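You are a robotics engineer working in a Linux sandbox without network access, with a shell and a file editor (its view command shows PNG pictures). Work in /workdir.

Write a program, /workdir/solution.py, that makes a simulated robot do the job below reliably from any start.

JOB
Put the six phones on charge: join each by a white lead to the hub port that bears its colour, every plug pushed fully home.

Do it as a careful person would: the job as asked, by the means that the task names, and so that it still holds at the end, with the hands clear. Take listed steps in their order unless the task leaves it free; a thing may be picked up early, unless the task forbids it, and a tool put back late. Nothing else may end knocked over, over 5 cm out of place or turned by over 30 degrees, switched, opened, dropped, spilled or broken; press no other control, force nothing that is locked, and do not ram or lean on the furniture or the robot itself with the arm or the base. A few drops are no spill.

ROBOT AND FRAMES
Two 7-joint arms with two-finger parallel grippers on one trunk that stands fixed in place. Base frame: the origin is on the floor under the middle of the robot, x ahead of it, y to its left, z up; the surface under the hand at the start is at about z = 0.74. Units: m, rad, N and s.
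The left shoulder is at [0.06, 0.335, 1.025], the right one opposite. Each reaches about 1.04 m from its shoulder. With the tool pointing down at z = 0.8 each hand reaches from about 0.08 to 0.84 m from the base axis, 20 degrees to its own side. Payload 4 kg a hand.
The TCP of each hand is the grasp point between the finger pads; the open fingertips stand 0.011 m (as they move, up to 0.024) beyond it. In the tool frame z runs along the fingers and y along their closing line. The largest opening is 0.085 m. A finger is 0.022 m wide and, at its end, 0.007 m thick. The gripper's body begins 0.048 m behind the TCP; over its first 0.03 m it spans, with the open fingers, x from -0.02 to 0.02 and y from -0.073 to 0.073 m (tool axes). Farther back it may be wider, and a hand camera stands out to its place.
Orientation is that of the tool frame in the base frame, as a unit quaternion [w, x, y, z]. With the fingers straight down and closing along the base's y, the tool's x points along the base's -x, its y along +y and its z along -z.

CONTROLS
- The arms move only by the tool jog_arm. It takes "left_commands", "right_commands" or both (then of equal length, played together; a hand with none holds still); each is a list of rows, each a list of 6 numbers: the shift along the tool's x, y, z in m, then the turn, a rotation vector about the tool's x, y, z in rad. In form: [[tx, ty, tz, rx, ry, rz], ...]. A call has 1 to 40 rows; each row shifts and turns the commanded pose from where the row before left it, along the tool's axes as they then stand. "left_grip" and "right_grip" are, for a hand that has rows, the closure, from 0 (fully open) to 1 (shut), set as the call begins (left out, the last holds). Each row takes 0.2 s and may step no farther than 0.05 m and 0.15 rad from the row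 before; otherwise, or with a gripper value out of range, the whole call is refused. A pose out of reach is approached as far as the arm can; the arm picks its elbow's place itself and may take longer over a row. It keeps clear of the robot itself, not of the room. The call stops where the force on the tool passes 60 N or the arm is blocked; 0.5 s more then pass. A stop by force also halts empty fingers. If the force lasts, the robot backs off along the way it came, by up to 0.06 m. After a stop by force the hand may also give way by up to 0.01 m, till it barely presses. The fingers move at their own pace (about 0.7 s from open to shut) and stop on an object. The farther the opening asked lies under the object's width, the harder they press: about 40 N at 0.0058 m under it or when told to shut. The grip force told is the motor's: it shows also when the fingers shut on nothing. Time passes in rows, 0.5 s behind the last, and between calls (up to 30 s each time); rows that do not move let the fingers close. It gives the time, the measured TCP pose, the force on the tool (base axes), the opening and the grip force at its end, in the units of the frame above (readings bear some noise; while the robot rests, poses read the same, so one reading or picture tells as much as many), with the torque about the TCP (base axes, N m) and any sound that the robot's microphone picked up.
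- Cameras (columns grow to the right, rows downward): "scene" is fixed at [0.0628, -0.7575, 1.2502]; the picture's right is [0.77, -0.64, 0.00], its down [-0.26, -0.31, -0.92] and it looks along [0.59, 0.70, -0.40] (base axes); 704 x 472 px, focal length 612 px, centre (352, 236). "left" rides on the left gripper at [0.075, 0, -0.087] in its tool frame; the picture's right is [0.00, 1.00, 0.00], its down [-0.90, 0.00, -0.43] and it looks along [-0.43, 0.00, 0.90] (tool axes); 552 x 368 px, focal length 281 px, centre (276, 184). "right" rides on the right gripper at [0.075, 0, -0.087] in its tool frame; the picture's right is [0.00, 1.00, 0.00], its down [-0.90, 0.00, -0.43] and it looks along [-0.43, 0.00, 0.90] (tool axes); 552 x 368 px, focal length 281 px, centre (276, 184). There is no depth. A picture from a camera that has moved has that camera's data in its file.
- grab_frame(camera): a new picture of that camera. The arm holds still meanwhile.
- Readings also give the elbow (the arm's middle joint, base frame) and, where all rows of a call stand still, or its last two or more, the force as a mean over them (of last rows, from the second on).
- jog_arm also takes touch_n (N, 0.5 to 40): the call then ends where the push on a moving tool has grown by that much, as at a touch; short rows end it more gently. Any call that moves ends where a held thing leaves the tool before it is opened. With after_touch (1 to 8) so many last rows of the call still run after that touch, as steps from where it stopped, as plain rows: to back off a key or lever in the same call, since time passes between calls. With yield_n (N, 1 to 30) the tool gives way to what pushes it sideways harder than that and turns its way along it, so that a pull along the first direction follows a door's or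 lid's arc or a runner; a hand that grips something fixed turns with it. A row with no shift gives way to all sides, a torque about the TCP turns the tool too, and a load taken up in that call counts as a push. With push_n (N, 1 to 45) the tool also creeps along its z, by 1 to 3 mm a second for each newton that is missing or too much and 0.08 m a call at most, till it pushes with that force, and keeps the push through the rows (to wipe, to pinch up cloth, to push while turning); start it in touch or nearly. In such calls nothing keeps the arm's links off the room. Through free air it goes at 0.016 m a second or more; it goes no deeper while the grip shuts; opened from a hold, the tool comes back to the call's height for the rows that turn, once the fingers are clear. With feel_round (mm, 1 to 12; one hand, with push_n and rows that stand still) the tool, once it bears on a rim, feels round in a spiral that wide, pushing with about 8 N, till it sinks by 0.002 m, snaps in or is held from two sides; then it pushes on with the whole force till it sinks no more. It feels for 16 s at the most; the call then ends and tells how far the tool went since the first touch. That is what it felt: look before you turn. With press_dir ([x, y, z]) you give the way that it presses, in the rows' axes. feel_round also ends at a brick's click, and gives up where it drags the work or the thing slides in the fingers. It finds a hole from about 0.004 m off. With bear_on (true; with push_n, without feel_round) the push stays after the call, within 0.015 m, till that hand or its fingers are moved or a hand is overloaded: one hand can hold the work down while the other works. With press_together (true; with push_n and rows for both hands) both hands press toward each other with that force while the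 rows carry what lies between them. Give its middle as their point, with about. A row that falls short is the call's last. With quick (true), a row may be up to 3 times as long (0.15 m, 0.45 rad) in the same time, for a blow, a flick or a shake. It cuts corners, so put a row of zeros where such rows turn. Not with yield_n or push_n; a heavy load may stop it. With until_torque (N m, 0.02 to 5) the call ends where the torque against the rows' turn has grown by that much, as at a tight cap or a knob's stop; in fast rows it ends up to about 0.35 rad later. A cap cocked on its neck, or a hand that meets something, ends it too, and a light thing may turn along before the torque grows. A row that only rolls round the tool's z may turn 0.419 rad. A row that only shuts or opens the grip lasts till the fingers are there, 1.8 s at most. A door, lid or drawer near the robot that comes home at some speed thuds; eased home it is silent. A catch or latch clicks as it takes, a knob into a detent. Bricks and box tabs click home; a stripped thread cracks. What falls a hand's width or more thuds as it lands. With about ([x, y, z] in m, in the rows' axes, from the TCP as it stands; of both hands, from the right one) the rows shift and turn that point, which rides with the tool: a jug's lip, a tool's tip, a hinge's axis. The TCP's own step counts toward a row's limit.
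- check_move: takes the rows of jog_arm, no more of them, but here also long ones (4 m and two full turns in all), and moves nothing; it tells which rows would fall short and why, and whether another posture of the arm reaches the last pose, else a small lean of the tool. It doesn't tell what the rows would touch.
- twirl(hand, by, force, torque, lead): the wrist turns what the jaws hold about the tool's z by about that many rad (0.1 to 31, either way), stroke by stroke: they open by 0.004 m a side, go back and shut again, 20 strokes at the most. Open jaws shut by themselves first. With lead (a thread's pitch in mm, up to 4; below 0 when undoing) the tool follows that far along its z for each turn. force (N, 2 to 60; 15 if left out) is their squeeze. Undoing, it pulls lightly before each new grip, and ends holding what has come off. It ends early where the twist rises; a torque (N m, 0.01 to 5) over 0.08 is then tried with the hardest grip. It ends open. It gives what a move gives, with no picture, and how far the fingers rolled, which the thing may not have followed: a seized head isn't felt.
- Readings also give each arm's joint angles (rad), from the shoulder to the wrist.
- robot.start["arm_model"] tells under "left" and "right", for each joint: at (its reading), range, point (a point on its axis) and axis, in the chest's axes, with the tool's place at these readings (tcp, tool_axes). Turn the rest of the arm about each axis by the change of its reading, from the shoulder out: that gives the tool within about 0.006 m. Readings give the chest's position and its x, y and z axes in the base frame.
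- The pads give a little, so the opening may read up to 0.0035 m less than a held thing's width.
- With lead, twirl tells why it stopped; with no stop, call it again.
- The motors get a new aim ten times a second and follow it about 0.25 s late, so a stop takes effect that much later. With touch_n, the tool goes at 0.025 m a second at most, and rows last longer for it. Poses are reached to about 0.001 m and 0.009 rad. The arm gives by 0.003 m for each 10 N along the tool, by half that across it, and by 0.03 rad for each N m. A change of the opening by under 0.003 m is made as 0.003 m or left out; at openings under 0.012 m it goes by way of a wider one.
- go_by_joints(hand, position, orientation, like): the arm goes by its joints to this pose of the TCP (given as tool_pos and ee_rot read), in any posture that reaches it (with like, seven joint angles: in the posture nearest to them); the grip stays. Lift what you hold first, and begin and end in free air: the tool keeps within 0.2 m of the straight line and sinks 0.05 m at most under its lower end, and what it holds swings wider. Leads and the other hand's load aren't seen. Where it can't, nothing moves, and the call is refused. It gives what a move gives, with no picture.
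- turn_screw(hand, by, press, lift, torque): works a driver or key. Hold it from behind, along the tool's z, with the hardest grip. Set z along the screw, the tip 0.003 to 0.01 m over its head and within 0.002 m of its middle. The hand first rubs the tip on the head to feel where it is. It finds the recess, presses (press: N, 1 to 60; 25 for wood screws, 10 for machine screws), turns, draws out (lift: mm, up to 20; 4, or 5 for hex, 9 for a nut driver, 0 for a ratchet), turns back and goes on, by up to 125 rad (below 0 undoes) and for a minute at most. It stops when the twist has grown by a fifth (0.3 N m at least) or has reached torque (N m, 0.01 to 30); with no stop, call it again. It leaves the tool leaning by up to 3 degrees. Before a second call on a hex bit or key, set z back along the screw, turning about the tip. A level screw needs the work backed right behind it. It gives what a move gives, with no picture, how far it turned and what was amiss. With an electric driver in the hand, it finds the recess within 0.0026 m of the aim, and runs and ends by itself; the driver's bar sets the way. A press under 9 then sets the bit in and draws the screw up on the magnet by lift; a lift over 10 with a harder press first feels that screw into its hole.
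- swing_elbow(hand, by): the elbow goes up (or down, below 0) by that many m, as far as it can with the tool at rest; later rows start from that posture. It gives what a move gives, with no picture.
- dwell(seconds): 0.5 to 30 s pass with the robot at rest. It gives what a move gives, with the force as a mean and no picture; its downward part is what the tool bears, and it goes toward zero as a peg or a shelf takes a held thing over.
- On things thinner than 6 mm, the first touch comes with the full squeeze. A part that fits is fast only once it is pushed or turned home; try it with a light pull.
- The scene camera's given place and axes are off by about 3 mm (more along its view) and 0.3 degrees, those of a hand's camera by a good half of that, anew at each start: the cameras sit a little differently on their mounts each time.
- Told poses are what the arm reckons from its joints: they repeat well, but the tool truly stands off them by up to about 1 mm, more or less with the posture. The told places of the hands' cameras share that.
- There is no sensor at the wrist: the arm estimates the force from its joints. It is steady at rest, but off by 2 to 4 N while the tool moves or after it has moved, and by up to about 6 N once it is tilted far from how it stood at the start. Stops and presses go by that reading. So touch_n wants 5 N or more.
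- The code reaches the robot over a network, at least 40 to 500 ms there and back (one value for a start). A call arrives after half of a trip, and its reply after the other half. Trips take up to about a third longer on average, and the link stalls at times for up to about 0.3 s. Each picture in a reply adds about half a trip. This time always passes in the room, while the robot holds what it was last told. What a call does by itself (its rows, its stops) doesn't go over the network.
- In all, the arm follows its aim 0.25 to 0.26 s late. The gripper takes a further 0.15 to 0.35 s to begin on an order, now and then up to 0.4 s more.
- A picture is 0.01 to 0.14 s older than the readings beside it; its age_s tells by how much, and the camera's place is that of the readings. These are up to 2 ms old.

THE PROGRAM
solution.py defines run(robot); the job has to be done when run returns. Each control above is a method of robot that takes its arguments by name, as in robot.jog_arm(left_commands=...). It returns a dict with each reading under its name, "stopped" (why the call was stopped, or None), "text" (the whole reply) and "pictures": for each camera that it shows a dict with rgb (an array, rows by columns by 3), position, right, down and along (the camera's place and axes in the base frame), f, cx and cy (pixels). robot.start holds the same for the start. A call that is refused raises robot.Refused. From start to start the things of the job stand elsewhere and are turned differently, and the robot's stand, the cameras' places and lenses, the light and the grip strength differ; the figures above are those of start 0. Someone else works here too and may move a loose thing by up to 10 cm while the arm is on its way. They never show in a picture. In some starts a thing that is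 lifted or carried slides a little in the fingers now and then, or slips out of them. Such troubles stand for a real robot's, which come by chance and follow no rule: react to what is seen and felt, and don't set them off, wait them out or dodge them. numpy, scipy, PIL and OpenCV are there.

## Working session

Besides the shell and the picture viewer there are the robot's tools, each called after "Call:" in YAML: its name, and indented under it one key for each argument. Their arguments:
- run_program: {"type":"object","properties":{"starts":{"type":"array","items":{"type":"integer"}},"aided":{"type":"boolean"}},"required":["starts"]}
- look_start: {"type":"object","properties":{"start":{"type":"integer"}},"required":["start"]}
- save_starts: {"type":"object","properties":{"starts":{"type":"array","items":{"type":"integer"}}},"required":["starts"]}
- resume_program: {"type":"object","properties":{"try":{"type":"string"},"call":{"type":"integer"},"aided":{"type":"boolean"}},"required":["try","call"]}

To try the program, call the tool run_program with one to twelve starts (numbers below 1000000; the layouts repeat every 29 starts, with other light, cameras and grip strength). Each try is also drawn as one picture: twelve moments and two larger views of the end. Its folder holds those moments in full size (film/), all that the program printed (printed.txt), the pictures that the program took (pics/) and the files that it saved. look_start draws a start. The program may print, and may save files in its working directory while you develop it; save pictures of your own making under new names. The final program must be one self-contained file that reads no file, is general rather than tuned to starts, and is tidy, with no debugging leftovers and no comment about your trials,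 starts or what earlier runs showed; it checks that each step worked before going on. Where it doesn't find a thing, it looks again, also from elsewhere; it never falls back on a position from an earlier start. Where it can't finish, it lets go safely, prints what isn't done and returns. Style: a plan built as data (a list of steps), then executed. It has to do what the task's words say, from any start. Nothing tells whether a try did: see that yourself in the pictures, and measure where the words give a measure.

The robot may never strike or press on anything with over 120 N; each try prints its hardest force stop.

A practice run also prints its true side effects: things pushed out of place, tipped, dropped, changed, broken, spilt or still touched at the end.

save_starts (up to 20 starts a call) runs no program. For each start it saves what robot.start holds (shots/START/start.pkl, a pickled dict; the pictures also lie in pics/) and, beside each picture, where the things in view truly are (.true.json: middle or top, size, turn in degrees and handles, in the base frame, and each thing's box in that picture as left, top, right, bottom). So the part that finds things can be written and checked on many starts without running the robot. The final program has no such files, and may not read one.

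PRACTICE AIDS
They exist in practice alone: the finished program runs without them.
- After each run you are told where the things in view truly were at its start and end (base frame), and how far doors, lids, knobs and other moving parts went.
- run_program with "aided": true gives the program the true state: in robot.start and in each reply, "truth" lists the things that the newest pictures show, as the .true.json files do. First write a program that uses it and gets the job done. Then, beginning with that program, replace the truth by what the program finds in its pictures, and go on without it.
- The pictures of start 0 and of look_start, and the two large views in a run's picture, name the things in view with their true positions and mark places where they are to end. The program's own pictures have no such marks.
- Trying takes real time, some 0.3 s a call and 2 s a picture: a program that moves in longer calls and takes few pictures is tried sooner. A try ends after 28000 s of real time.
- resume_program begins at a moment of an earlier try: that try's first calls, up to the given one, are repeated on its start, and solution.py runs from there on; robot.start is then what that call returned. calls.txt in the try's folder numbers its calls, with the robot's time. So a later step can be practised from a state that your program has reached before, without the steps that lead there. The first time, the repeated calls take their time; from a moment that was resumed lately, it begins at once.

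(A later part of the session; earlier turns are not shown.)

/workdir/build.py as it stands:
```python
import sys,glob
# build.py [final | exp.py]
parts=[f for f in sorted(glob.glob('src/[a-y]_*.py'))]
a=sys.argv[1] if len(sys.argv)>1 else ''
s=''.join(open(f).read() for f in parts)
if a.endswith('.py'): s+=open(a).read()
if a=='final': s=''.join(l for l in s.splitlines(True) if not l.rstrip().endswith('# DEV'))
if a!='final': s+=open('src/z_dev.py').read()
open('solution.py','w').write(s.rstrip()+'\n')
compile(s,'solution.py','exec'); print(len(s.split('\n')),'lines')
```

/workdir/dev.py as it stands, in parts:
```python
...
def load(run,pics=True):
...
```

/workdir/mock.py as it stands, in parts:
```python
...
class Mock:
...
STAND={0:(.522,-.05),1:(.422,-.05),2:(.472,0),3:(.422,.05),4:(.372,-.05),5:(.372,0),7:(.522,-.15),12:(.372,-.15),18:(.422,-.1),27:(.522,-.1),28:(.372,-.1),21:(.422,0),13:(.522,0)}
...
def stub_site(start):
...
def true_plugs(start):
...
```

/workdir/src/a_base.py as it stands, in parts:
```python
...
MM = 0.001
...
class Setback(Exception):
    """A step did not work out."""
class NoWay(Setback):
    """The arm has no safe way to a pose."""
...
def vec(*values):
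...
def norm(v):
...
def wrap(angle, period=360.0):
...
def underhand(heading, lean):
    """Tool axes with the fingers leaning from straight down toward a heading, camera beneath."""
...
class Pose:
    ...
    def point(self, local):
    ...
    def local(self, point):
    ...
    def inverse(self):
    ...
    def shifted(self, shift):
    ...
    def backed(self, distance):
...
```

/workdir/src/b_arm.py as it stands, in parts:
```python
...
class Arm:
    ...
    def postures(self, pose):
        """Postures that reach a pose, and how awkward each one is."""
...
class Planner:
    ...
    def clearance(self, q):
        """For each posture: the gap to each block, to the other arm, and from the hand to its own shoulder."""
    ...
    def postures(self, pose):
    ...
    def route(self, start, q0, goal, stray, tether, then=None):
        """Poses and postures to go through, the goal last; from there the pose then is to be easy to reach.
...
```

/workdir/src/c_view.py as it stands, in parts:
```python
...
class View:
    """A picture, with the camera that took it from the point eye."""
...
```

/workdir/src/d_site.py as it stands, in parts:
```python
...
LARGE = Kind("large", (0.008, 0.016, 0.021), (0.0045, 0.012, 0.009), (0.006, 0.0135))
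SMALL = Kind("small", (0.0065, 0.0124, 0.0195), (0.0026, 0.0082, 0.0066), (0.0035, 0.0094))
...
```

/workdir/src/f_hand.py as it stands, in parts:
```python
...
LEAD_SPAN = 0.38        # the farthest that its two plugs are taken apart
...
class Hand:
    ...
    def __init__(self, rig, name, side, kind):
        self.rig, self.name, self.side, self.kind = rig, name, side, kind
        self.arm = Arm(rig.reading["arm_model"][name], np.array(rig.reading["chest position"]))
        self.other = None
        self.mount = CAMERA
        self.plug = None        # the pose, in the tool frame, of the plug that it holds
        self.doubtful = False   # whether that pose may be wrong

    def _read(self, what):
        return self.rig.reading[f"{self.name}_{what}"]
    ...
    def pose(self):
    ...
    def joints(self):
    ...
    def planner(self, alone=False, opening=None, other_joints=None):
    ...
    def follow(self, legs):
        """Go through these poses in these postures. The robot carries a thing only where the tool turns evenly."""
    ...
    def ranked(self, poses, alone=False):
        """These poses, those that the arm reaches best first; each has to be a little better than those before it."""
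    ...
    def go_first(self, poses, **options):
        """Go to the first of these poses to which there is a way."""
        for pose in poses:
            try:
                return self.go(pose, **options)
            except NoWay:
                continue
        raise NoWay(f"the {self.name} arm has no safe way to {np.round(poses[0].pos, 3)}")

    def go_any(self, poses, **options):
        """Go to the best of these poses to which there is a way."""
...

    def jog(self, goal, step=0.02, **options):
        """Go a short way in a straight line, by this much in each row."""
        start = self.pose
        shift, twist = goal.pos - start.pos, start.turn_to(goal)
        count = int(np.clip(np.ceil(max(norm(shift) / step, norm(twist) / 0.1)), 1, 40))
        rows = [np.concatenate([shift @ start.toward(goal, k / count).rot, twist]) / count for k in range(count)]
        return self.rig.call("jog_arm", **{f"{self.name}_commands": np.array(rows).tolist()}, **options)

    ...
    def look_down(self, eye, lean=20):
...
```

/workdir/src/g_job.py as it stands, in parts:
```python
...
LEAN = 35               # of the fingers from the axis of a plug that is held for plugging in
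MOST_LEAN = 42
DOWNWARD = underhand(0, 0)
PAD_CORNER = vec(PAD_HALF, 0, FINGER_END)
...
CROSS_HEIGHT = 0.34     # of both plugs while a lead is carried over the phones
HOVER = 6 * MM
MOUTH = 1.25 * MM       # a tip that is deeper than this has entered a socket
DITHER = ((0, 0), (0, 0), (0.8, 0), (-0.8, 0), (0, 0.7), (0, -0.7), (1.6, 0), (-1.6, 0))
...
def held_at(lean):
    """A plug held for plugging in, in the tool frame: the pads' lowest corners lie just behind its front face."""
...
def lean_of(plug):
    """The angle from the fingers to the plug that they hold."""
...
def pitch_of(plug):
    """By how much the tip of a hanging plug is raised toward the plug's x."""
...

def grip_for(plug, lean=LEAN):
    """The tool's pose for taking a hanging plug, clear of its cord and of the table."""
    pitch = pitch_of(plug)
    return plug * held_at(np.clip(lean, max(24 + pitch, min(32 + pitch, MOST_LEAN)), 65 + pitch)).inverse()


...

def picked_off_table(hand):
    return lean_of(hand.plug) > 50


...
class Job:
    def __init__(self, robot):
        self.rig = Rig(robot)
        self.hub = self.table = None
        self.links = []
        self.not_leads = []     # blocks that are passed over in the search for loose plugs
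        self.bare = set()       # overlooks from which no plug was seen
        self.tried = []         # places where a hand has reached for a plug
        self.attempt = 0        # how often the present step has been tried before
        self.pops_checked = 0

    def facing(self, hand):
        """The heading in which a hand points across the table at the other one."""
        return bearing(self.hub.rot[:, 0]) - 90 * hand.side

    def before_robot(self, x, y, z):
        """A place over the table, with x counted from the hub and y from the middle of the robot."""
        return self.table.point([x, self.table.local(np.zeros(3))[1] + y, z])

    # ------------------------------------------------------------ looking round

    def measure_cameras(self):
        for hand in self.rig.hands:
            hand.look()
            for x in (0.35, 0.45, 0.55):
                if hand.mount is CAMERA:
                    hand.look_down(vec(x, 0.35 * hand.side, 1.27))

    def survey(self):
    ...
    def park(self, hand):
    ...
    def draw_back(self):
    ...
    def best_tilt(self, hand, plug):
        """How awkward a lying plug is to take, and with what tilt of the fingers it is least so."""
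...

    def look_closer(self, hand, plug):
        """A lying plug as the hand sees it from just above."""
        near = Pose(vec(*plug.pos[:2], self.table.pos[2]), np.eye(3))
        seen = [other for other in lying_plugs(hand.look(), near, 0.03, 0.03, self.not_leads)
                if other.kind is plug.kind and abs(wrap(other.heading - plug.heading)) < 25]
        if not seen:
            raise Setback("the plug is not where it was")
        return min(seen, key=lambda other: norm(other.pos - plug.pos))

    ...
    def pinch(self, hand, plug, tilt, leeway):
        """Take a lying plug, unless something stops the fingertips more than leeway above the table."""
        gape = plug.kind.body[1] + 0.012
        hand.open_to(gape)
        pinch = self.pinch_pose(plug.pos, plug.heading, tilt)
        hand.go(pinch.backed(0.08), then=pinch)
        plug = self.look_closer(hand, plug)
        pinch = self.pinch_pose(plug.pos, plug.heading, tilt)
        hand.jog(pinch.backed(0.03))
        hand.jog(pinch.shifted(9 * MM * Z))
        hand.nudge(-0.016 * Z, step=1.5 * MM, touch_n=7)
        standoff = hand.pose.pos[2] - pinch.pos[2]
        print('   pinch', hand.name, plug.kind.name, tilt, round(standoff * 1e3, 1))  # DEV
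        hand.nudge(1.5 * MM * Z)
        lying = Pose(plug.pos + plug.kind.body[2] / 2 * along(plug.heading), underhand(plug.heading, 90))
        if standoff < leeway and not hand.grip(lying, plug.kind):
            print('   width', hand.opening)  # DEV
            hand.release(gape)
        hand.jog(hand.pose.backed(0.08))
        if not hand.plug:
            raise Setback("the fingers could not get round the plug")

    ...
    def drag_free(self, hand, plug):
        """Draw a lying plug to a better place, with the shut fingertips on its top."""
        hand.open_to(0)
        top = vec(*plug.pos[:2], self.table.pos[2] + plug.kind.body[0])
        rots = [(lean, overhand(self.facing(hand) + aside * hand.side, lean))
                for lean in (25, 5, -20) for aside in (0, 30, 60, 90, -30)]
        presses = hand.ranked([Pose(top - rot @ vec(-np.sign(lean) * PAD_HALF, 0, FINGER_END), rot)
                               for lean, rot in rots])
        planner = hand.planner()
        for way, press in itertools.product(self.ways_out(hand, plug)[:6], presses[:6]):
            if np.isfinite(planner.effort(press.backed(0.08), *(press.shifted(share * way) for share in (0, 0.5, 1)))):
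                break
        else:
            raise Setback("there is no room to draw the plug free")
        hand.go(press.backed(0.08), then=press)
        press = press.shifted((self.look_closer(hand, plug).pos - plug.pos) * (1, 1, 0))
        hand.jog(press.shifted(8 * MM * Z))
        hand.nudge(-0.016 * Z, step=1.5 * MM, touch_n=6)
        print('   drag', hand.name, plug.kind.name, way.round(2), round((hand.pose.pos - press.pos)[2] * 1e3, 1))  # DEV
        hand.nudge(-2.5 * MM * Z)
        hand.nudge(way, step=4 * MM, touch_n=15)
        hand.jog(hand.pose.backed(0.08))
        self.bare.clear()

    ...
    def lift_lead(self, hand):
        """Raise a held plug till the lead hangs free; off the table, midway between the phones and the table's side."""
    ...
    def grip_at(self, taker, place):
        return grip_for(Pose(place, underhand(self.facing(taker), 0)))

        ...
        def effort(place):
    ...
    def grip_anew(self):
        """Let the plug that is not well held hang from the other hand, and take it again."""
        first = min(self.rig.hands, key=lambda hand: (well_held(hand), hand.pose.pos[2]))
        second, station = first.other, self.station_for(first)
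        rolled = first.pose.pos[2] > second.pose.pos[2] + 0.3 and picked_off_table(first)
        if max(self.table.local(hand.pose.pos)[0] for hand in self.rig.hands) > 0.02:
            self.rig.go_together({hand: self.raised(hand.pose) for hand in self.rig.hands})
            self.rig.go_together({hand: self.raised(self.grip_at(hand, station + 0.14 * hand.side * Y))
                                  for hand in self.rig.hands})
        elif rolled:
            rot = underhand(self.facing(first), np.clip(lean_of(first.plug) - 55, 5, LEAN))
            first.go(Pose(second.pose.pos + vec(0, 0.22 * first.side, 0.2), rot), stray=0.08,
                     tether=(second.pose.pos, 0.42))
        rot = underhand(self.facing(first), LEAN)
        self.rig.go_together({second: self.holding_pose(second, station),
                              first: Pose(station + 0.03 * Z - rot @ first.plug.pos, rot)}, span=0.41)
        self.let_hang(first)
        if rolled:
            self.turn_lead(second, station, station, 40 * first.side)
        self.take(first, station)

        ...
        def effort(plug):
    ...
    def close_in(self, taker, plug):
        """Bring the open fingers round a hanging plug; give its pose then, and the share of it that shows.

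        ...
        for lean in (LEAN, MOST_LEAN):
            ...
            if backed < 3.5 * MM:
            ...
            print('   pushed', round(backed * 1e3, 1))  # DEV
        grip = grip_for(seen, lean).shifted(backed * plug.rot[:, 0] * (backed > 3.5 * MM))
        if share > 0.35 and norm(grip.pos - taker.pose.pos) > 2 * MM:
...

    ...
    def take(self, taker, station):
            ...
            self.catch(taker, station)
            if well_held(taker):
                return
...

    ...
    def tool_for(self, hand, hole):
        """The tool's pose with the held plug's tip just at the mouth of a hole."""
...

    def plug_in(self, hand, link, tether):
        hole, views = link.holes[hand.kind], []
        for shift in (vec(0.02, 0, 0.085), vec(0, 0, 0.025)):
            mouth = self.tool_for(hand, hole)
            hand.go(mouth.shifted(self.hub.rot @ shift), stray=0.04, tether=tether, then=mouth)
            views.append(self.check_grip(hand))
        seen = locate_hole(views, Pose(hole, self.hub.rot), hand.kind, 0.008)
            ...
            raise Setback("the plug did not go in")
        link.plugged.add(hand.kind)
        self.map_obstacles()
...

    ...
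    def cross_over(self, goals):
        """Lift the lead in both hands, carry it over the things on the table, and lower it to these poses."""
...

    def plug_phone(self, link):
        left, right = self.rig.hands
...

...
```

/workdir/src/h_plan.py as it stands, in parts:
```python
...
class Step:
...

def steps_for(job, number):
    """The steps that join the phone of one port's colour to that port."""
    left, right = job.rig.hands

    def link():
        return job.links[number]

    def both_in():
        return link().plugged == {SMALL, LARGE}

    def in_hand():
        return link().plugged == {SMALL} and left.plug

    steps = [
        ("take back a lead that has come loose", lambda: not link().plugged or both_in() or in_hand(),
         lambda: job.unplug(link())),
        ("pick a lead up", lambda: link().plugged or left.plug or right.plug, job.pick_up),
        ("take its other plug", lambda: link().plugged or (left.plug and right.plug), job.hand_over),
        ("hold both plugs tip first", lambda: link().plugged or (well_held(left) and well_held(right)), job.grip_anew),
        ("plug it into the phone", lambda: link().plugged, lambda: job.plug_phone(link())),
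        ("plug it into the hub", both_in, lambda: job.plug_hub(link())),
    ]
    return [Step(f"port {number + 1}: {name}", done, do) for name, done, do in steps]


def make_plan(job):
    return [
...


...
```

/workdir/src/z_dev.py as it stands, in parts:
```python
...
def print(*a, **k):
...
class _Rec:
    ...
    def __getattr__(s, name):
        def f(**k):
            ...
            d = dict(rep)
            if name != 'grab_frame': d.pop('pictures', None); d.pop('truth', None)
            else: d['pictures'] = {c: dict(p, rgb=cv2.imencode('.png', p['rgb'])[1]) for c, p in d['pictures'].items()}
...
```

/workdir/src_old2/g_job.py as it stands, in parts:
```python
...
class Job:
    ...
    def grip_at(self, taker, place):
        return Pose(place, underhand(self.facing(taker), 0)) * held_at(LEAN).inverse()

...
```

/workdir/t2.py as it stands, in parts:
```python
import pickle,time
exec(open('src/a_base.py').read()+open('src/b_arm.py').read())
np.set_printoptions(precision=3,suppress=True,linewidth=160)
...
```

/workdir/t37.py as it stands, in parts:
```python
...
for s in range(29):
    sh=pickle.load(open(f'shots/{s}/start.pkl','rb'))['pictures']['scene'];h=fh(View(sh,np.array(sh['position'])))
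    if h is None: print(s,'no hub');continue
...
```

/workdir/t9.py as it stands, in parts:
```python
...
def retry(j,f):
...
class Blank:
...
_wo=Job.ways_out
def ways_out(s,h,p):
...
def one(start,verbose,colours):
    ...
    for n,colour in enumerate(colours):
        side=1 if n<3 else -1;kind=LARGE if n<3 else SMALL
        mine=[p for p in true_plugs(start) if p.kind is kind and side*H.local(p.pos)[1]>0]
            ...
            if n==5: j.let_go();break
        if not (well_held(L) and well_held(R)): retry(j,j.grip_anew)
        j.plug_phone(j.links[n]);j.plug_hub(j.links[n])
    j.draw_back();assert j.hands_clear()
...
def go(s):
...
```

```bash
cd /workdir && export OMP_NUM_THREADS=1 OPENBLAS_NUM_THREADS=1; cat > t39.py <<'EOF'
from mock import *
dev.print=lambda *a,**k:None
ST=pickle.load(open('v/stands.pkl','rb'));print(sorted({tuple(np.round(v,3).tolist()) for v in ST.values()}))
for s in (5,4,28,12):
    H=stub_site(s);j=Job(Mock(s));j.survey();j.draw_back();L,R=j.rig.hands
    print(STAND[s])
    for h in (L,R):
      for lean in (28,35,42):
        h.plug=held_at(lean);o=[]
        for l in j.links:
            pl=h.planner();w=[]
            for sh in (vec(.02,0,.085),vec(0,0,.025),vec(0,0,0)):
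                q,c=h.arm.postures(j.tool_for(h,l.holes[h.kind]).shifted(sh))
                if not len(q): w.append(None);continue
                g=pl.clearance(q)[:,[0,-2,-1]];k=g.min(1).argmax();w.append(f'{g[k].min()*1e3:.0f}{"TOS"[g[k].argmin()]}')
            o.append('/'.join(map(str,w)))
        print('  ',h.name,lean,*o)
EOF
python3 t39.py
```

```text
Traceback (most recent call last):
  File "/workdir/t39.py", line 3, in <module>
    ST=pickle.load(open('v/stands.pkl','rb'));print(sorted({tuple(np.round(v,3).tolist()) for v in ST.values()}))
                   ~~~~^^^^^^^^^^^^^^^^^^^^^
FileNotFoundError: [Errno 2] No such file or directory: 'v/stands.pkl'
```

```bash
cd /workdir && export OMP_NUM_THREADS=1 OPENBLAS_NUM_THREADS=1; sed -i '/stands.pkl/d' t39.py; python3 t39.py
```

```text
(0.372, 0)
   left 28 210S/192S/185S 214T/194T/194T 213T/193T/193T 213T/193T/193T 181O/192O/193O 139O/153O/156O
   left 35 187T/168S/162S 179T/159T/159T 178T/158T/158T 178T/158T/158T 179T/159T/159T 147O/162O/166O
   left 42 156T/137T/None 146T/127T/127T 145T/125T/125T 145T/125T/125T 147T/127T/127T 155O/137T/137T
   right 28 153O/150O/153O 137O/150O/155O 234O/234O/239O 221O/234O/241O 299T/301T/302T 295T/268S/265S
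   right 35 148O/149O/153O 137O/153O/153O 232O/233O/239O 221O/236T/236T 299T/300T/300T 260T/240T/240T
   right 42 144O/149O/155O 137O/153O/155O 230O/233O/240O 221O/203T/203T 289T/269T/269T 227T/208T/208T
(0.372, -0.05)
   left 28 214T/194T/194T 213T/193T/193T 213T/193T/193T 173O/185O/186O 132O/146O/149O 91O/109O/113O
   left 35 178T/158T/158T 178T/158T/158T 178T/158T/158T 179O/160T/160T 139O/155O/159O 100O/120O/124O
   left 42 146T/126T/126T 145T/125T/125T 145T/125T/125T 148T/128T/128T 148O/140T/140T 111O/108O/116O
   right 28 199O/198O/202O 185O/197O/203O 281O/283O/287O 270O/271T/271T 308T/295S/291S 270S/238S/235S
   right 35 196O/197O/203O 184O/200O/203O 279O/282O/287O 256T/236T/236T 308T/277S/274S 251S/222S/220S
   right 42 193O/197O/204O 184O/203T/203T 277O/265T/265T 223T/203T/203T 291S/252S/240S 234S/203S/190S
(0.372, -0.1)
   left 28 213T/193T/193T 206O/193T/193T 165O/177O/179O 124O/139O/142O 83O/102O/107O 43O/69O/75O
   left 35 178T/158T/158T 178T/158T/158T 171O/161T/161T 132O/148O/152O 93O/113O/118O 57O/80O/86O
   left 42 145T/125T/125T 145T/125T/125T 149T/129T/129T 140O/138O/143T 104O/101O/109O 69O/67O/76O
   right 28 245O/246O/251O 233O/246O/252O 301T/303T/304T 290S/260S/257S 310S/275S/270S 248S/214S/211S
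   right 35 243O/245O/250O 233O/236T/236T 301T/297S/294S 262T/242T/242T 289S/256S/251S 228S/197S/194S
   right 42 241O/245O/251O 223T/203T/203T 290T/271T/263S 230T/210T/210T 270S/227S/214S 210S/173S/160S
(0.372, -0.15)
   left 28 198O/193T/193T 157O/170O/171O 116O/131O/135O 75O/95O/101O 36O/63O/70O 1O/39O/48O
   left 35 178T/158T/158T 164O/163T/163T 124O/141O/146O 86O/106O/111O 51O/74O/80O 24O/48O/55O
   left 42 145T/125T/125T 151T/131T/131T 133O/131O/138O 97O/95O/103O 63O/60O/70O 34O/31O/43O
   right 28 292O/295O/296T 282O/272T/272T 310T/289S/285S 264S/232S/229S 295S/261S/256S 232S/197S/193S
   right 35 290O/294O/295T 257T/237T/237T 303S/272S/268S 245S/215S/213S 275S/241S/233S 211S/178S/173S
   right 42 286T/266T/266T 224T/204T/204T 285S/245S/233S 227S/195S/182S 256S/208S/194S 192S/150S/None
```

```bash
cd /workdir && export OMP_NUM_THREADS=1 OPENBLAS_NUM_THREADS=1; cat > t39.py <<'EOF'
from mock import *
dev.print=lambda *a,**k:None
for s in STAND:
    H=stub_site(s);j=Job(Mock(s));j.survey();j.draw_back();L,R=j.rig.hands
    o=[]
    for h in (L,R):
        for n,l in enumerate(j.links):
            e=[]
            for lean in (25,30,35,38,41,44):
                h.plug=held_at(lean);pl=h.planner(alone=True,opening=.016)
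                e.append(max(pl.effort(j.tool_for(h,l.holes[h.kind]).shifted(sh)) for sh in (vec(.02,0,.085),vec(0,0,.025),vec(0,0,-.008))))
            if max(e)>4: o.append(f'{h.name[0]}{n} {np.round(e,1)}')
    print(STAND[s],*o)
print(L.arm.low,L.arm.high,L.arm.upper,L.arm.fore)
EOF
python3 t39.py; python3 t9.py 5 v | tail -12
```

```text
(0.522, -0.05)
(0.422, -0.05)
(0.472, 0)
(0.422, 0.05) l0 [2.2 2.6 3.1 inf inf inf]
(0.372, -0.05)
(0.372, 0) l0 [2.  2.4 2.7 2.9 4.4 inf]
(0.522, -0.15)
(0.372, -0.15) r5 [1.6 2.2 2.9 3.3 inf inf]
(0.422, -0.1)
(0.522, -0.1)
(0.372, -0.1)
(0.422, 0)
(0.522, 0)
[-3.0543 -2.1991 -3.0543  0.0349 -3.0543 -2.042  -3.0543] [3.0543 2.1991 3.0543 2.5307 3.0543 2.042  3.0543] 0.42075007454700875 0.314434762808645
cross_over r [0.53 0.05 1.09] [-1.81 -0.4  -2.65  1.65 -2.27 -0.68 -1.47] dq 0.27 J 5
cross_over r [0.54 0.06 1.09] [-1.91 -0.46 -2.71  1.46 -2.54 -0.84 -1.22] dq 0.27 J 5
cross_over r [0.53 0.09 1.08] [-2.02 -0.51 -2.78  1.26 -2.82 -0.99 -0.97] dq 0.27 J 5
cross_over l [0.41 0.33 1.02] [ 1.39 -0.49  1.52  2.08 -0.1   0.87 -1.86] dq 0.18 J 6
cross_over r [0.53 0.09 1.04] [-2.01 -0.54 -2.79  1.36 -2.79 -0.89 -1.03] dq 0.11 J 6
plug_in    r [0.53 0.09 1.04] [-2.01 -0.54 -2.79  1.36 -2.79 -0.89 -1.03] dq 0.0 J 1
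plug_in    r [0.51 0.09 0.98] [-1.97 -0.57 -2.79  1.51 -2.72 -0.74 -1.17] dq 0.15 J 4
park       r [ 0.44 -0.04  1.04] [-0.42  0.34 -1.44  2.   -2.19 -0.7  -1.02] dq 1.46 J 1
park       r [ 0.4  -0.17  1.07] [ 0.03 -0.08  0.01  2.05 -0.65  0.94 -1.78] dq 1.64 J 6
park       r [ 0.37 -0.3   1.1 ] [-0.44  0.1   0.01  1.76 -0.54  1.57 -1.04] dq 0.73 J 7
plug_hub   l [0.36 0.11 1.  ] [ 1.69  0.09  1.26  2.02 -0.3   0.9  -2.36] dq 0.59 J 2
5 (0.372, 0) no safe way to [0.387 0.105 0.905] ['plug_hub:1766', 'plug_in:1716', 'go:1063']
```

```bash
cd /workdir && export OMP_NUM_THREADS=1 OPENBLAS_NUM_THREADS=1; cat > t40.py <<'EOF'
import t9
from t9 import *
_pi=Job.plug_in
def pi(s,h,l,t):
    try: return _pi(s,h,l,t)
    except NoWay:
        m=s.tool_for(h,l.holes[h.kind]);pl=h.planner();builtins.print('at',h.pose.pos,h.joints.round(2),h.pose.rot[:,2],pl.clearance(h.joints[None]).min(),lean_of(h.plug))
        for sh in (vec(.02,0,.085),vec(0,0,.025),vec(0,0,0)):
            q,c=h.arm.postures(m.shifted(sh));builtins.print(sh)
            for a,b,g in zip(q,c,pl.clearance(q)): builtins.print('  ',a.round(2),b.round(2),g.min().round(3),g.argmin())
        raise
Job.plug_in=pi
go(5)
EOF
python3 t40.py
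```

```text
at [0.362 0.105 1.001] [ 1.69  0.09  1.26  2.02 -0.3   0.9  -2.36] [ 0.1294 -0.2241 -0.9659] 0.101189693127956 34.999999999999986
[0.02  0.    0.085]
   [ 1.98  1.01  1.79  2.37 -1.34  0.76 -2.59] 3.38 -0.07 0
   [ 2.    0.85  1.66  2.38 -1.27  0.55 -2.67] 3.12 -0.058 0
   [ 1.99  0.69  1.51  2.37 -1.11  0.35 -2.83] 3.33 -0.015 0
   [ 1.94  0.54  1.33  2.37 -0.65  0.18  2.98] 3.56 0.028 0
   [1.81 0.41 1.08 2.37 0.53 0.17 1.79] 1.44 0.035 4
   [1.5  0.3  0.65 2.36 1.12 0.33 1.18] 1.94 0.035 4
   [0.99 0.27 0.01 2.34 1.29 0.52 1.  ] 1.56 0.035 4
   [ 0.48  0.34 -0.61  2.33  1.38  0.72  0.92] 1.24 0.035 4
   [ 0.21  0.47 -1.01  2.32  1.44  0.94  0.87] 1.15 0.035 4
   [ 0.09  0.62 -1.25  2.32  1.48  1.14  0.83] 1.34 0.035 4
   [ 0.04  0.77 -1.42  2.32  1.51  1.35  0.81] 1.73 0.035 4
   [ 0.04  0.92 -1.56  2.32  1.53  1.56  0.79] 2.23 0.035 4
   [ 0.06  1.08 -1.69  2.32  1.55  1.76  0.78] 3.18 0.035 4
   [ 1.98  1.01  1.79  2.37  1.8  -0.76  0.55] 3.74 -0.07 0
   [ 2.    0.85  1.66  2.37  1.87 -0.56  0.47] 3.45 -0.058 0
   [ 1.99  0.69  1.51  2.37  2.03 -0.35  0.31] 3.13 -0.016 0
   [ 1.94  0.54  1.33  2.37  2.49 -0.19 -0.17] 2.47 0.027 0
   [ 1.82  0.41  1.09  2.37 -2.62 -0.16 -1.35] 2.08 0.035 4
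   [ 1.51  0.3   0.65  2.36 -2.02 -0.33 -1.96] 2.4 0.035 4
   [ 0.99  0.27  0.01  2.35 -1.85 -0.52 -2.14] 1.96 0.035 4
   [ 0.48  0.34 -0.61  2.33 -1.76 -0.72 -2.23] 1.61 0.035 4
   [ 0.21  0.47 -1.01  2.32 -1.7  -0.94 -2.28] 1.5 0.035 4
   [ 0.09  0.62 -1.25  2.32 -1.66 -1.14 -2.31] 1.68 0.035 4
   [ 0.04  0.77 -1.42  2.32 -1.63 -1.35 -2.33] 2.06 0.035 4
   [ 0.04  0.92 -1.56  2.32 -1.61 -1.56 -2.35] 2.55 0.035 4
   [ 0.06  1.08 -1.69  2.32 -1.59 -1.76 -2.37] 3.5 0.035 4
   [-1.22 -1.02 -1.39  2.32 -1.35  0.77 -2.59] 2.94 -0.069 0
   [-1.21 -0.86 -1.52  2.32 -1.28  0.57 -2.66] 2.71 -0.061 0
   [-1.23 -0.7  -1.68  2.32 -1.12  0.37 -2.81] 2.91 -0.019 0
   [-1.31 -0.55 -1.88  2.32 -0.65  0.19  3.  ] 3.63 0.026 0
   [-1.46 -0.42 -2.14  2.32  0.52  0.16  1.84] 1.35 0.035 4
   [-1.72 -0.32 -2.5   2.33  1.11  0.28  1.25] 2.06 0.035 4
   [-2.72 -0.31  2.55  2.36  1.43  0.66  0.93] 2.06 0.035 4
   [-1.22 -1.02 -1.39  2.32  1.79 -0.77  0.55] 3.3 -0.069 0
   [-1.21 -0.86 -1.52  2.32  1.86 -0.57  0.48] 3.05 -0.061 0
   [-1.23 -0.7  -1.68  2.32  2.02 -0.37  0.33] 2.81 -0.019 0
   [-1.3  -0.55 -1.88  2.32  2.49 -0.19 -0.14] 2.29 0.026 0
   [-1.46 -0.42 -2.14  2.32 -2.62 -0.16 -1.3 ] 1.99 0.035 4
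   [-1.72 -0.32 -2.49  2.33 -2.03 -0.28 -1.89] 2.52 0.035 4
   [-2.72 -0.31  2.55  2.36 -1.71 -0.66 -2.21] 2.41 0.035 4
[0.    0.    0.025]
   [ 1.97  1.12  1.62  2.48 -1.64  0.73 -2.45] 4.43 -0.066 0
   [ 1.95  0.96  1.48  2.48 -1.69  0.53 -2.4 ] 4.13 -0.082 0
   [ 1.91  0.82  1.32  2.47 -1.79  0.33 -2.3 ] 3.85 -0.06 0
   [ 1.83  0.69  1.12  2.47 -2.14  0.15 -1.96] 3.28 -0.02 0
   [1.62 0.54 0.78 2.46 2.17 0.15 0.01] 3.2 0.04 1
   [1.38 0.47 0.43 2.46 1.83 0.33 0.33] 2.94 0.04 1
   [1.05 0.45 0.   2.44 1.73 0.53 0.43] 2.46 0.04 1
   [ 0.71  0.5  -0.43  2.43  1.69  0.73  0.48] 2.1 0.04 1
   [ 0.47  0.6  -0.78  2.43  1.67  0.95  0.51] 1.94 0.04 1
   [ 0.32  0.73 -1.04  2.42  1.67  1.16  0.53] 2.06 0.04 1
   [ 0.24  0.88 -1.23  2.42  1.66  1.37  0.54] 2.43 0.04 1
   [ 0.2   1.03 -1.39  2.42  1.66  1.58  0.55] 2.92 0.04 1
   [ 0.19  1.19 -1.53  2.42  1.66  1.78  0.56] 3.96 0.04 1
   [ 1.97  1.12  1.62  2.47  1.51 -0.73  0.69] 4.69 -0.066 0
   [ 1.95  0.96  1.48  2.47  1.45 -0.53  0.74] 4.37 -0.082 0
   [ 1.91  0.82  1.32  2.47  1.35 -0.33  0.84] 4.07 -0.06 0
   [ 1.82  0.69  1.12  2.47  1.   -0.15  1.18] 3.38 -0.019 0
   [ 1.37  0.47  0.43  2.46 -1.3  -0.33 -2.81] 3.69 0.04 1
   [ 1.05  0.45  0.    2.45 -1.41 -0.53 -2.71] 2.87 0.04 1
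   [ 0.71  0.5  -0.43  2.43 -1.45 -0.73 -2.67] 2.42 0.04 1
   [ 0.47  0.6  -0.78  2.43 -1.47 -0.95 -2.64] 2.24 0.04 1
   [ 0.32  0.73 -1.04  2.42 -1.47 -1.16 -2.62] 2.34 0.04 1
   [ 0.24  0.88 -1.23  2.42 -1.48 -1.37 -2.6 ] 2.72 0.04 1
   [ 0.2   1.03 -1.39  2.42 -1.48 -1.58 -2.59] 3.2 0.04 1
   [ 0.19  1.19 -1.53  2.42 -1.48 -1.78 -2.58] 4.24 0.04 1
   [-1.24 -1.13 -1.54  2.42 -1.64  0.74 -2.45] 3.91 -0.064 0
   [-1.25 -0.98 -1.68  2.42 -1.68  0.54 -2.4 ] 3.65 -0.081 0
   [-1.3  -0.83 -1.85  2.42 -1.76  0.35 -2.31] 3.46 -0.062 0
   [-1.4  -0.69 -2.06  2.42 -2.11  0.15 -1.95] 3.01 -0.02 0
   [-1.63 -0.54 -2.41  2.43  2.23  0.16  0.01] 3.18 0.04 1
   [-1.84 -0.48 -2.69  2.44  1.95  0.3   0.3 ] 3.26 0.04 1
   [-2.5  -0.49  2.73  2.46  1.78  0.7   0.47] 2.97 0.04 1
   [-2.75 -0.58  2.37  2.47  1.74  0.91  0.5 ] 2.88 0.04 1
   [-2.9  -0.72  2.1   2.47  1.71  1.13  0.52] 3.7 0.04 1
   [-2.97 -0.87  1.9   2.47  1.69  1.35  0.54] 4.65 0.04 1
   [-3.01 -1.03  1.73  2.47  1.68  1.57  0.55] 5.42 0.04 1
   [-3.01 -1.19  1.59  2.47  1.66  1.78  0.56] 6.43 0.04 1
   [-1.24 -1.13 -1.54  2.42  1.5  -0.74  0.69] 4.17 -0.064 0
   [-1.25 -0.98 -1.68  2.42  1.47 -0.54  0.73] 3.9 -0.081 0
   [-1.3  -0.83 -1.85  2.42  1.38 -0.35  0.83] 3.69 -0.062 0
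   [-1.41 -0.69 -2.06  2.42  1.03 -0.15  1.19] 3.13 -0.019 0
   [-1.84 -0.48 -2.69  2.44 -1.19 -0.3  -2.85] 4.18 0.04 1
   [-2.5  -0.49  2.73  2.46 -1.36 -0.7  -2.68] 3.29 0.04 1
   [-2.75 -0.58  2.37  2.47 -1.4  -0.91 -2.64] 3.16 0.04 1
   [-2.9  -0.72  2.1   2.47 -1.43 -1.13 -2.62] 3.98 0.04 1
   [-2.97 -0.87  1.9   2.47 -1.45 -1.35 -2.61] 4.93 0.04 1
   [-3.01 -1.03  1.73  2.48 -1.46 -1.57 -2.59] 5.7 0.04 1
   [-3.01 -1.19  1.59  2.48 -1.48 -1.78 -2.58] 6.72 0.04 1
[0. 0. 0.]
   [ 1.75  0.75  1.01  2.49 -2.58  0.21 -1.57] 2.88 -0.015 0
   [ 1.56  0.63  0.71  2.48  2.57  0.22 -0.44] 2.98 0.015 1
   [1.32 0.56 0.37 2.47 2.09 0.37 0.04] 2.96 0.015 1
   [ 1.04  0.54 -0.    2.46  1.91  0.56  0.22] 2.59 0.015 1
   [ 0.76  0.58 -0.38  2.45  1.82  0.76  0.32] 2.27 0.015 1
   [ 0.53  0.68 -0.7   2.45  1.78  0.96  0.38] 2.12 0.015 1
   [ 0.38  0.8  -0.95  2.44  1.76  1.17  0.43] 2.23 0.015 1
   [ 0.29  0.94 -1.15  2.44  1.74  1.38  0.46] 2.59 0.015 1
   [ 0.24  1.09 -1.32  2.44  1.74  1.58  0.49] 3.08 0.015 1
   [ 0.22  1.25 -1.46  2.44  1.74  1.79  0.51] 4.14 0.015 1
   [ 1.85  0.89  1.23  2.49  1.09 -0.37  1.04] 3.89 -0.054 0
   [ 1.75  0.75  1.01  2.49  0.56 -0.21  1.57] 2.85 -0.014 0
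   [ 1.56  0.63  0.71  2.48 -0.57 -0.22  2.7 ] 3.08 0.015 1
   [ 1.04  0.54 -0.    2.46 -1.23 -0.56 -2.92] 3.99 0.015 1
   [ 0.76  0.59 -0.38  2.45 -1.31 -0.76 -2.82] 3.07 0.015 1
   [ 0.53  0.68 -0.7   2.45 -1.36 -0.96 -2.76] 2.66 0.015 1
   [ 0.38  0.8  -0.95  2.44 -1.38 -1.17 -2.72] 2.64 0.015 1
   [ 0.29  0.94 -1.15  2.44 -1.4  -1.38 -2.68] 2.93 0.015 1
   [ 0.24  1.09 -1.32  2.44 -1.4  -1.58 -2.66] 3.37 0.015 1
   [ 0.22  1.25 -1.46  2.44 -1.4  -1.79 -2.63] 4.41 0.015 1
   [-1.27 -1.19 -1.61  2.44 -1.77  0.76 -2.38] 4.08 -0.051 0
   [-1.3  -1.04 -1.76  2.44 -1.85  0.56 -2.29] 3.75 -0.074 0
   [-1.36 -0.89 -1.93  2.44 -2.03  0.37 -2.1 ] 3.4 -0.054 0
   [-1.48 -0.75 -2.15  2.44 -2.55  0.21 -1.56] 2.65 -0.014 0
   [-1.68 -0.63 -2.46  2.45  2.63  0.22 -0.43] 3.0 0.015 1
   [-1.91 -0.56 -2.77  2.46  2.19  0.37  0.02] 3.55 0.015 1
   [-2.45 -0.58  2.78  2.48  1.92  0.73  0.31] 3.32 0.015 1
   [-2.68 -0.66  2.45  2.48  1.86  0.94  0.37] 2.89 0.015 1
   [-2.83 -0.79  2.19  2.49  1.81  1.15  0.42] 3.49 0.015 1
   [-2.92 -0.93  1.99  2.49  1.78  1.37  0.46] 4.4 0.015 1
   [-1.27 -1.19 -1.61  2.44  1.37 -0.75  0.76] 4.3 -0.051 0
   [-1.3  -1.03 -1.76  2.44  1.29 -0.56  0.85] 3.95 -0.074 0
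   [-1.36 -0.89 -1.93  2.44  1.12 -0.37  1.04] 3.55 -0.054 0
   [-1.48 -0.75 -2.16  2.44  0.59 -0.21  1.58] 2.63 -0.014 0
   [-1.68 -0.63 -2.46  2.45 -0.51 -0.22  2.71] 3.11 0.015 1
   [-2.45 -0.58  2.78  2.48 -1.22 -0.73 -2.84] 4.16 0.015 1
   [-2.68 -0.67  2.45  2.49 -1.28 -0.94 -2.77] 3.44 0.015 1
   [-2.83 -0.79  2.19  2.49 -1.33 -1.15 -2.72] 3.9 0.015 1
5 (0.372, 0) no safe way to [0.387 0.105 0.905] ['plug_hub:1766', 'pi:5', 'plug_in:1716', 'go:1063']
```

```bash
cd /workdir && cat > ed.py <<'EOF'
def sub(f,a,b,n=1):
    s=open(f).read(); assert s.count(a)>=1,(f,a); assert n==0 or s.count(a)==n,(f,a,s.count(a)); open(f,'w').write(s.replace(a,b))
def cut(f,a,b,new):
    s=open(f).read(); i=s.index(a); j=s.index(b,i+1) if b else len(s); open(f,'w').write(s[:i]+new+s[j:])
G,H,F,E,B='src/g_job.py','src/h_plan.py','src/f_hand.py','src/e_plugs.py','src/b_arm.py'
EOF
python3 - <<'EOF'
from ed import *
sub(F,'''    def jog(self, goal, step''','''    def go_by_way_of(self, stops, goal, stray, tether, then):
        """Go to the goal by way of the best of these poses from which there is a way on."""
        planner = self.planner()
        for stop in self.ranked(stops):
            with contextlib.suppress(NoWay):
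                legs = planner.route(self.pose, self.joints, stop, stray, tether, then)
                return self.follow(legs + planner.route(*legs[-1], goal, stray, tether, then))
        raise NoWay(f"the {self.name} arm has no safe way to {np.round(goal.pos, 3)}")

    def jog(self, goal, step''')
sub(F,'''            try:
                return self.go(pose, **options)
            except NoWay:
                continue
''','''            with contextlib.suppress(NoWay):
                return self.go(pose, **options)
''')
sub(F,'''        self.doubtful = False   # whether that pose may be wrong
''','''        self.doubtful = False   # whether that pose may be wrong
        self.most_lean = None   # of the fingers from a plug, if the arm is to reach the next socket with it
''')
cut(G,'def grip_for(plug, lean=LEAN):','def picked_off_table','''def grip_for(hand, plug, lean=LEAN):
    """The tool's pose for taking a hanging plug, clear of its cord and of the table."""
    pitch = pitch_of(plug)
    lean = min(max(lean, 32 + pitch), hand.most_lean)
    return plug * held_at(np.clip(lean, 24 + pitch, 65 + pitch)).inverse()


''')
sub(G,'''        self.links = []
''','''        self.links, self.link = [], None
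''')
sub(G,'''    # ------------------------------------------------------------ looking round
''','''    def reaches_socket(self, hand, held):
        """Whether a hand reaches its next socket with a plug held at this pose."""
        mouth = Pose(self.link.holes[hand.kind], self.hub.rot @ DOWNWARD) * held.inverse()
        return len(hand.arm.postures(mouth)[0]) > 0

    def turn_to(self, link):
        self.link = link
        for hand in self.rig.hands:
            leans = (lean for lean in range(MOST_LEAN, 28, -1) if self.reaches_socket(hand, held_at(lean + 2)))
            hand.most_lean = next(leans, 28)

    def well_held(self, hand):
        """Whether a hand holds its plug so that it can push it home."""
        if hand.plug is None or hand.doubtful:
            return False
        across, _, behind = hand.plug.local(PAD_CORNER) / MM
        return (-6 < across < 8.5 and -9 < behind < -1.2 and 22 < lean_of(hand.plug) < MOST_LEAN + 2
                and self.reaches_socket(hand, hand.plug))

    # ------------------------------------------------------------ looking round
''')
sub(G,"grip_for(Pose(place, underhand(self.facing(taker), 0)))","Pose(place, underhand(self.facing(taker), 0)) * held_at(LEAN).inverse()")
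sub(G,"grip_for(plug","grip_for(taker, plug",0)
sub(G,"grip_for(seen","grip_for(taker, seen")
sub(G,"(well_held(hand),","(self.well_held(hand),")
sub(G,"if well_held(taker)","if self.well_held(taker)")
sub(G,"def plug_in(self, hand, link, tether):\n        hole, views = link.holes","def plug_in(self, hand, tether):\n        hole, views = self.link.holes")
sub(G,"        link.plugged.add(hand.kind)","        self.link.plugged.add(hand.kind)")
sub(G,"for shift in (vec(0.02, 0, 0.085), vec(0, 0, 0.025)):","for shift in APPROACH:")
sub(G,"HOVER = 6 * MM\n","APPROACH = vec(0.02, 0, 0.085), vec(0, 0, 0.025)    # where a held plug stops on its way to a socket\nHOVER = 6 * MM\n")
cut(G,"    def plug_phone(",None,'''    def plug_phone(self):
        left, right = self.rig.hands
        socket = self.link.holes[SMALL]
        beside = self.hub.local(socket)[1] + 0.24
        wait = left.ranked([Pose(self.hub.point([x, beside, 0.24]), self.hub.rot @ underhand(heading, LEAN))
                            for x in (0.04, 0.1) for heading in (-60, -90)], alone=True)[0]
        self.cross_over({left: wait, right: self.tool_for(right, socket).shifted(APPROACH[0])})
        self.plug_in(right, (left.pose.pos, LEAD_SPAN))

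    def plug_hub(self):
        left, right = self.rig.hands
        self.park(right)
        port, tether = self.link.holes[LARGE], (self.link.holes[SMALL], 0.36)
        mouth = self.tool_for(left, port)
        above = [Pose(port + self.hub.rot @ vec(-0.01, 0, z), self.hub.rot @ underhand(heading, lean))
                 for z in (0.22, 0.18) for heading in (0, -30, -60) for lean in (LEAN, 15)]
        left.go_by_way_of(above, mouth.shifted(APPROACH[0]), 0.05, tether, mouth)
        self.plug_in(left, tether)
        left.go_any([left.pose.shifted(vec(0, y, z)) for y in (0, 0.06) for z in (0.16, 0.1)], stray=0.04)

    def unplug(self):
        raise Setback("the free plug was dropped")


''')
sub(G,'''            hand.go(mouth.shifted(self.hub.rot @ shift), stray=0.04, tether=tether, then=mouth)
''','''            if norm(mouth.pos + shift - hand.pose.pos) > 3 * MM:
                hand.go(mouth.shifted(shift), stray=0.04, tether=tether, then=mouth)
''')
cut(H,"def steps_for(","def make_plan",'''def steps_for(job, number):
    """The steps that join one port to the phone of its colour."""
    left, right = job.rig.hands

    def plugged():
        return job.links[number].plugged

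    def both_in():
        return plugged() == {SMALL, LARGE}

    steps = [
        ("turn to it", lambda: both_in() or job.link is job.links[number], lambda: job.turn_to(job.links[number])),
        ("take back a lead that hangs loose", lambda: not plugged() or both_in() or left.plug, job.unplug),
        ("pick a lead up", lambda: plugged() or left.plug or right.plug, job.pick_up),
        ("take its other plug", lambda: plugged() or (left.plug and right.plug), job.hand_over),
        ("hold both plugs tip first", lambda: plugged() or all(map(job.well_held, job.rig.hands)), job.grip_anew),
        ("plug it into the phone", plugged, job.plug_phone),
        ("plug it into the hub", both_in, job.plug_hub),
    ]
    return [Step(f"port {number + 1}: {name}", done, do) for name, done, do in steps]


''')
f='t9.py'
sub(f,"        side=1 if n<3","        j.turn_to(j.links[n]);side=1 if n<3")
sub(f,"well_held(L) and well_held(R)","j.well_held(L) and j.well_held(R)")
sub(f,"j.plug_phone(j.links[n]);j.plug_hub(j.links[n])","retry(j,j.plug_phone);retry(j,j.plug_hub)")
EOF
export OMP_NUM_THREADS=1 OPENBLAS_NUM_THREADS=1; python3 build.py && time python3 t9.py && time python3 t9.py slip
```

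```text
1949 lines
0 (0.522, -0.05) (np.float64(1285.8449233425952), 397) 24
1 (0.422, -0.05) (np.float64(1448.536268818568), 441) 25
2 (0.472, 0) (np.float64(1379.154918847722), 423) 25
3 (0.422, 0.05) (np.float64(1522.9682198873252), 467) 33
  drag [0.22 0.1  0.  ] [array([0.04, 0.  , 0.  ])]
5 (0.372, 0) no safe way to [0.615 0.1   0.849] ['pick_up:1405', 'drag_free:1465', 'go:1064']
4 (0.372, -0.05) (np.float64(1599.5837288876742), 476) 37
7 (0.522, -0.15) (np.float64(1275.115953255214), 392) 28
12 (0.372, -0.15) (np.float64(1521.367723522686), 456) 27
18 (0.422, -0.1) (np.float64(1438.2502212658696), 432) 24
27 (0.522, -0.1) (np.float64(1333.6784134979102), 404) 22
28 (0.372, -0.1) (np.float64(1599.5752062069355), 480) 34
21 (0.422, 0) (np.float64(1448.6557151183397), 443) 33
13 (0.522, 0) (np.float64(1328.8626669884873), 409) 27
0 (0.522, -0.05) (np.float64(1572.7766929490906), 497) 28
1 (0.422, -0.05) (np.float64(1789.0130455408614), 556) 32
2 (0.472, 0) (np.float64(1684.966526898027), 522) 29
3 (0.422, 0.05) (np.float64(1868.6591924803254), 579) 37
  drag [0.22 0.1  0.  ] [array([0.04, 0.  , 0.  ])]
5 (0.372, 0) no safe way to [0.615 0.1   0.849] ['pick_up:1405', 'drag_free:1465', 'go:1064']
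4 (0.372, -0.05) (np.float64(1948.1870791867289), 582) 38
7 (0.522, -0.15) (np.float64(1565.1449851080472), 487) 30
12 (0.372, -0.15) (np.float64(1870.6404281246316), 560) 27
18 (0.422, -0.1) (np.float64(1792.3992832512326), 550) 28
27 (0.522, -0.1) (np.float64(1625.4403772187775), 505) 25
28 (0.372, -0.1) (np.float64(1935.509878886288), 586) 33
21 (0.422, 0) (np.float64(1782.5514267953806), 553) 32
13 (0.522, 0) (np.float64(1612.132907555749), 507) 23
real	3m11.630s
user	5m50.308s
sys	0m0.170s

real	3m18.849s
user	6m13.223s
sys	0m0.175s
```

```bash
cd /workdir && export OMP_NUM_THREADS=1 OPENBLAS_NUM_THREADS=1; python3 - <<'EOF'
from ed import *
cut(G,'''        planner = hand.planner()
        for way, press in itertools''','''        press = press.shifted((self.look_closer''','''        planner = hand.planner()
        for way, press in itertools.product(self.ways_out(hand, plug)[:6], presses[:8]):
            if np.isfinite(planner.effort(press.backed(0.08), *(press.shifted(share * way) for share in (0, 0.5, 1)))):
                with contextlib.suppress(NoWay):
                    self.come_down(hand, press)
                    break
        else:
            raise Setback("there is no room to draw the plug free")
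''')
sub(G,'''        hand.go(pinch.backed(0.08), then=pinch)
''','''        self.come_down(hand, pinch)
''')
sub(G,'''    def look_closer(''','''    def come_down(self, hand, pose):
        """Go to a little short of a pose on the table, if need be from straight above."""
        try:
            hand.go(pose.backed(0.08), then=pose)
        except NoWay:
            above = [pose.backed(0.08).shifted(z * Z) for z in (0.14, 0.08, 0.2)]
            hand.go_by_way_of(above, pose.backed(0.08), 0.15, None, pose)

    def look_closer(''')
EOF
cat > t41.py <<'EOF'
from t9 import *
dev.print=lambda *a,**k:None
fh=dev.find_hub
TRUE={}
for s in range(29):
    sh=pickle.load(open(f'shots/{s}/start.pkl','rb'))['pictures']['scene'];h=fh(View(sh,np.array(sh['position'])))
    if h is not None: c=h.pos;STAND[s]=(round((c[0]-.372)/.05)*.05+.372,round(c[1]/.05)*.05)
Job.ways_out=lambda s,h,p:_wo(s,h,replace(p,view=Blank()))
from t9 import _wo
def f(s):
    if s not in STAND: return builtins.print(s,'no hub')
    H=stub_site(s);dev.whiteness=lambda v,h:np.zeros(1);P=true_plugs(s);o=[]
    for p in P:
        j=Job(Mock(s));j.survey();l=H.local(p.pos);h=j.rig.left if l[1]>0 else j.rig.right
        if p.kind is not h.kind and abs(l[1])>.25: continue
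        p.heading=wrap(p.heading,180);e,tilt=j.best_tilt(h,p);dev.lying_plugs=lambda *a:[p]
        j.park(h.other);h.look_down(j.table.point([.2,.26*h.side,.41]),12);p0=h.pose
        tag=f"{p.kind.name[0]}{'*' if p.kind is h.kind else ''}({l[0]:.2f},{l[1]:.2f})"
        if np.isfinite(e):
            try: j.rig.robot.w=p.kind.body[1];j.pinch(h,p,tilt,1);j.lift_lead(h)
            except Setback as x: o.append(f'{tag} PINCH {x}')
            h.plug=None;h.look_down(j.table.point([.2,.26*h.side,.41]),12)
        try:
            j.drag_free(h,p)
            if np.isinf(e): o.append(f'{tag} dragged {(h.pose.backed(-.08).pos-p.pos).round(2)}')
        except Setback as x: o.append(f'{tag} e{e:.0f} DRAG {x}')
    builtins.print(s,np.round(STAND[s],3),len(P),*o,flush=True)
with Pool(2) as P: P.map(f,range(29),1)
EOF
python3 build.py; time python3 t41.py
```

```text
1958 lines
0 [ 0.522 -0.05 ] 10 s(0.07,0.17) dragged [0.06 0.06 0.02]
1 [ 0.422 -0.05 ] 10 s(0.11,0.19) dragged [-0.    0.04  0.02]
2 [0.472 0.   ] 10
3 [0.422 0.05 ] 10
4 [ 0.372 -0.05 ] 10 s(0.19,0.15) dragged [0.04 0.   0.02]
5 [0.372 0.   ] 10 l(0.07,-0.17) dragged [ 0.06 -0.06  0.02]
6 no hub
7 [ 0.522 -0.15 ] 10
8 [0.472 0.   ] 10 s(0.16,0.18) dragged [0.03 0.03 0.02]
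9 [ 0.372 -0.05 ] 10 s(0.17,0.18) dragged [0.04 0.   0.02] l(0.12,-0.20) dragged [ 0.03 -0.03  0.02]
10 no hub
11 [0.622 0.1  ] 10 l*(0.02,0.11) einf DRAG there is no room to draw the plug free s(0.00,0.07) einf DRAG there is no room to draw the plug free l*(0.04,0.00) einf DRAG there is no room to draw the plug free s*(0.04,-0.04) einf DRAG there is no room to draw the plug free
12 [ 0.372 -0.15 ] 10
13 [0.522 0.   ] 10
14 no hub
15 [0.472 0.05 ] 10 l*(0.13,0.17) dragged [0.06 0.06 0.02] s(0.11,0.13) einf DRAG there is no room to draw the plug free
16 [ 0.372 -0.05 ] 10 l*(0.18,0.19) dragged [0.04 0.   0.02] s(0.18,0.16) dragged [0.04 0.   0.02]
17 [0.472 0.   ] 10
18 [ 0.422 -0.1  ] 10
19 [ 0.372 -0.05 ] 10 s(0.09,0.18) dragged [0.   0.04 0.02] l(0.22,-0.06) e2 DRAG jog fell short right [ 0.6498 -0.107   0.824 ] [ 0.3079  1.4699  0.0169  0.0349 -0.1346  2.042  -0.3462]
20 [ 0.372 -0.05 ] 10 s(0.12,0.19) dragged [0.03 0.03 0.02]
21 [0.422 0.   ] 10
22 [ 0.422 -0.05 ] 10 l(0.18,-0.17) dragged [ 0.04 -0.    0.02]
23 [ 0.522 -0.05 ] 10
24 [ 0.422 -0.1  ] 10
25 [ 0.372 -0.15 ] 10
26 [0.422 0.   ] 10
27 [ 0.522 -0.1  ] 10 l(0.17,-0.19) dragged [ 0.03 -0.03  0.02]multiprocessing.pool.RemoteTraceback: 
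"""
Traceback (most recent call last):
  File "/workdir/t41.py", line 14, in f
    j=Job(Mock(s));j.survey();l=H.local(p.pos);h=j.rig.left if l[1]>0 else j.rig.right
                   ~~~~~~~~^^
  File "<string>", line 1273, in survey
  File "<string>", line 1158, in look_down
  File "<string>", line 1101, in go_any
  File "<string>", line 1097, in go_first
dev.NoWay: the left arm has no safe way to [ 0.461 -0.52   1.094]
"""

The above exception was the direct cause of the following exception:

Traceback (most recent call last):
  File "/workdir/t41.py", line 28, in <module>
    with Pool(2) as P: P.map(f,range(29),1)
                       ~~~~~^^^^^^^^^^^^^^^
dev.NoWay: the left arm has no safe way to [ 0.461 -0.52   1.094]

real	2m47.194s
user	5m22.397s
sys	0m1.403s
```

```bash
cd /workdir && python3 build.py
```

```text
1958 lines
```

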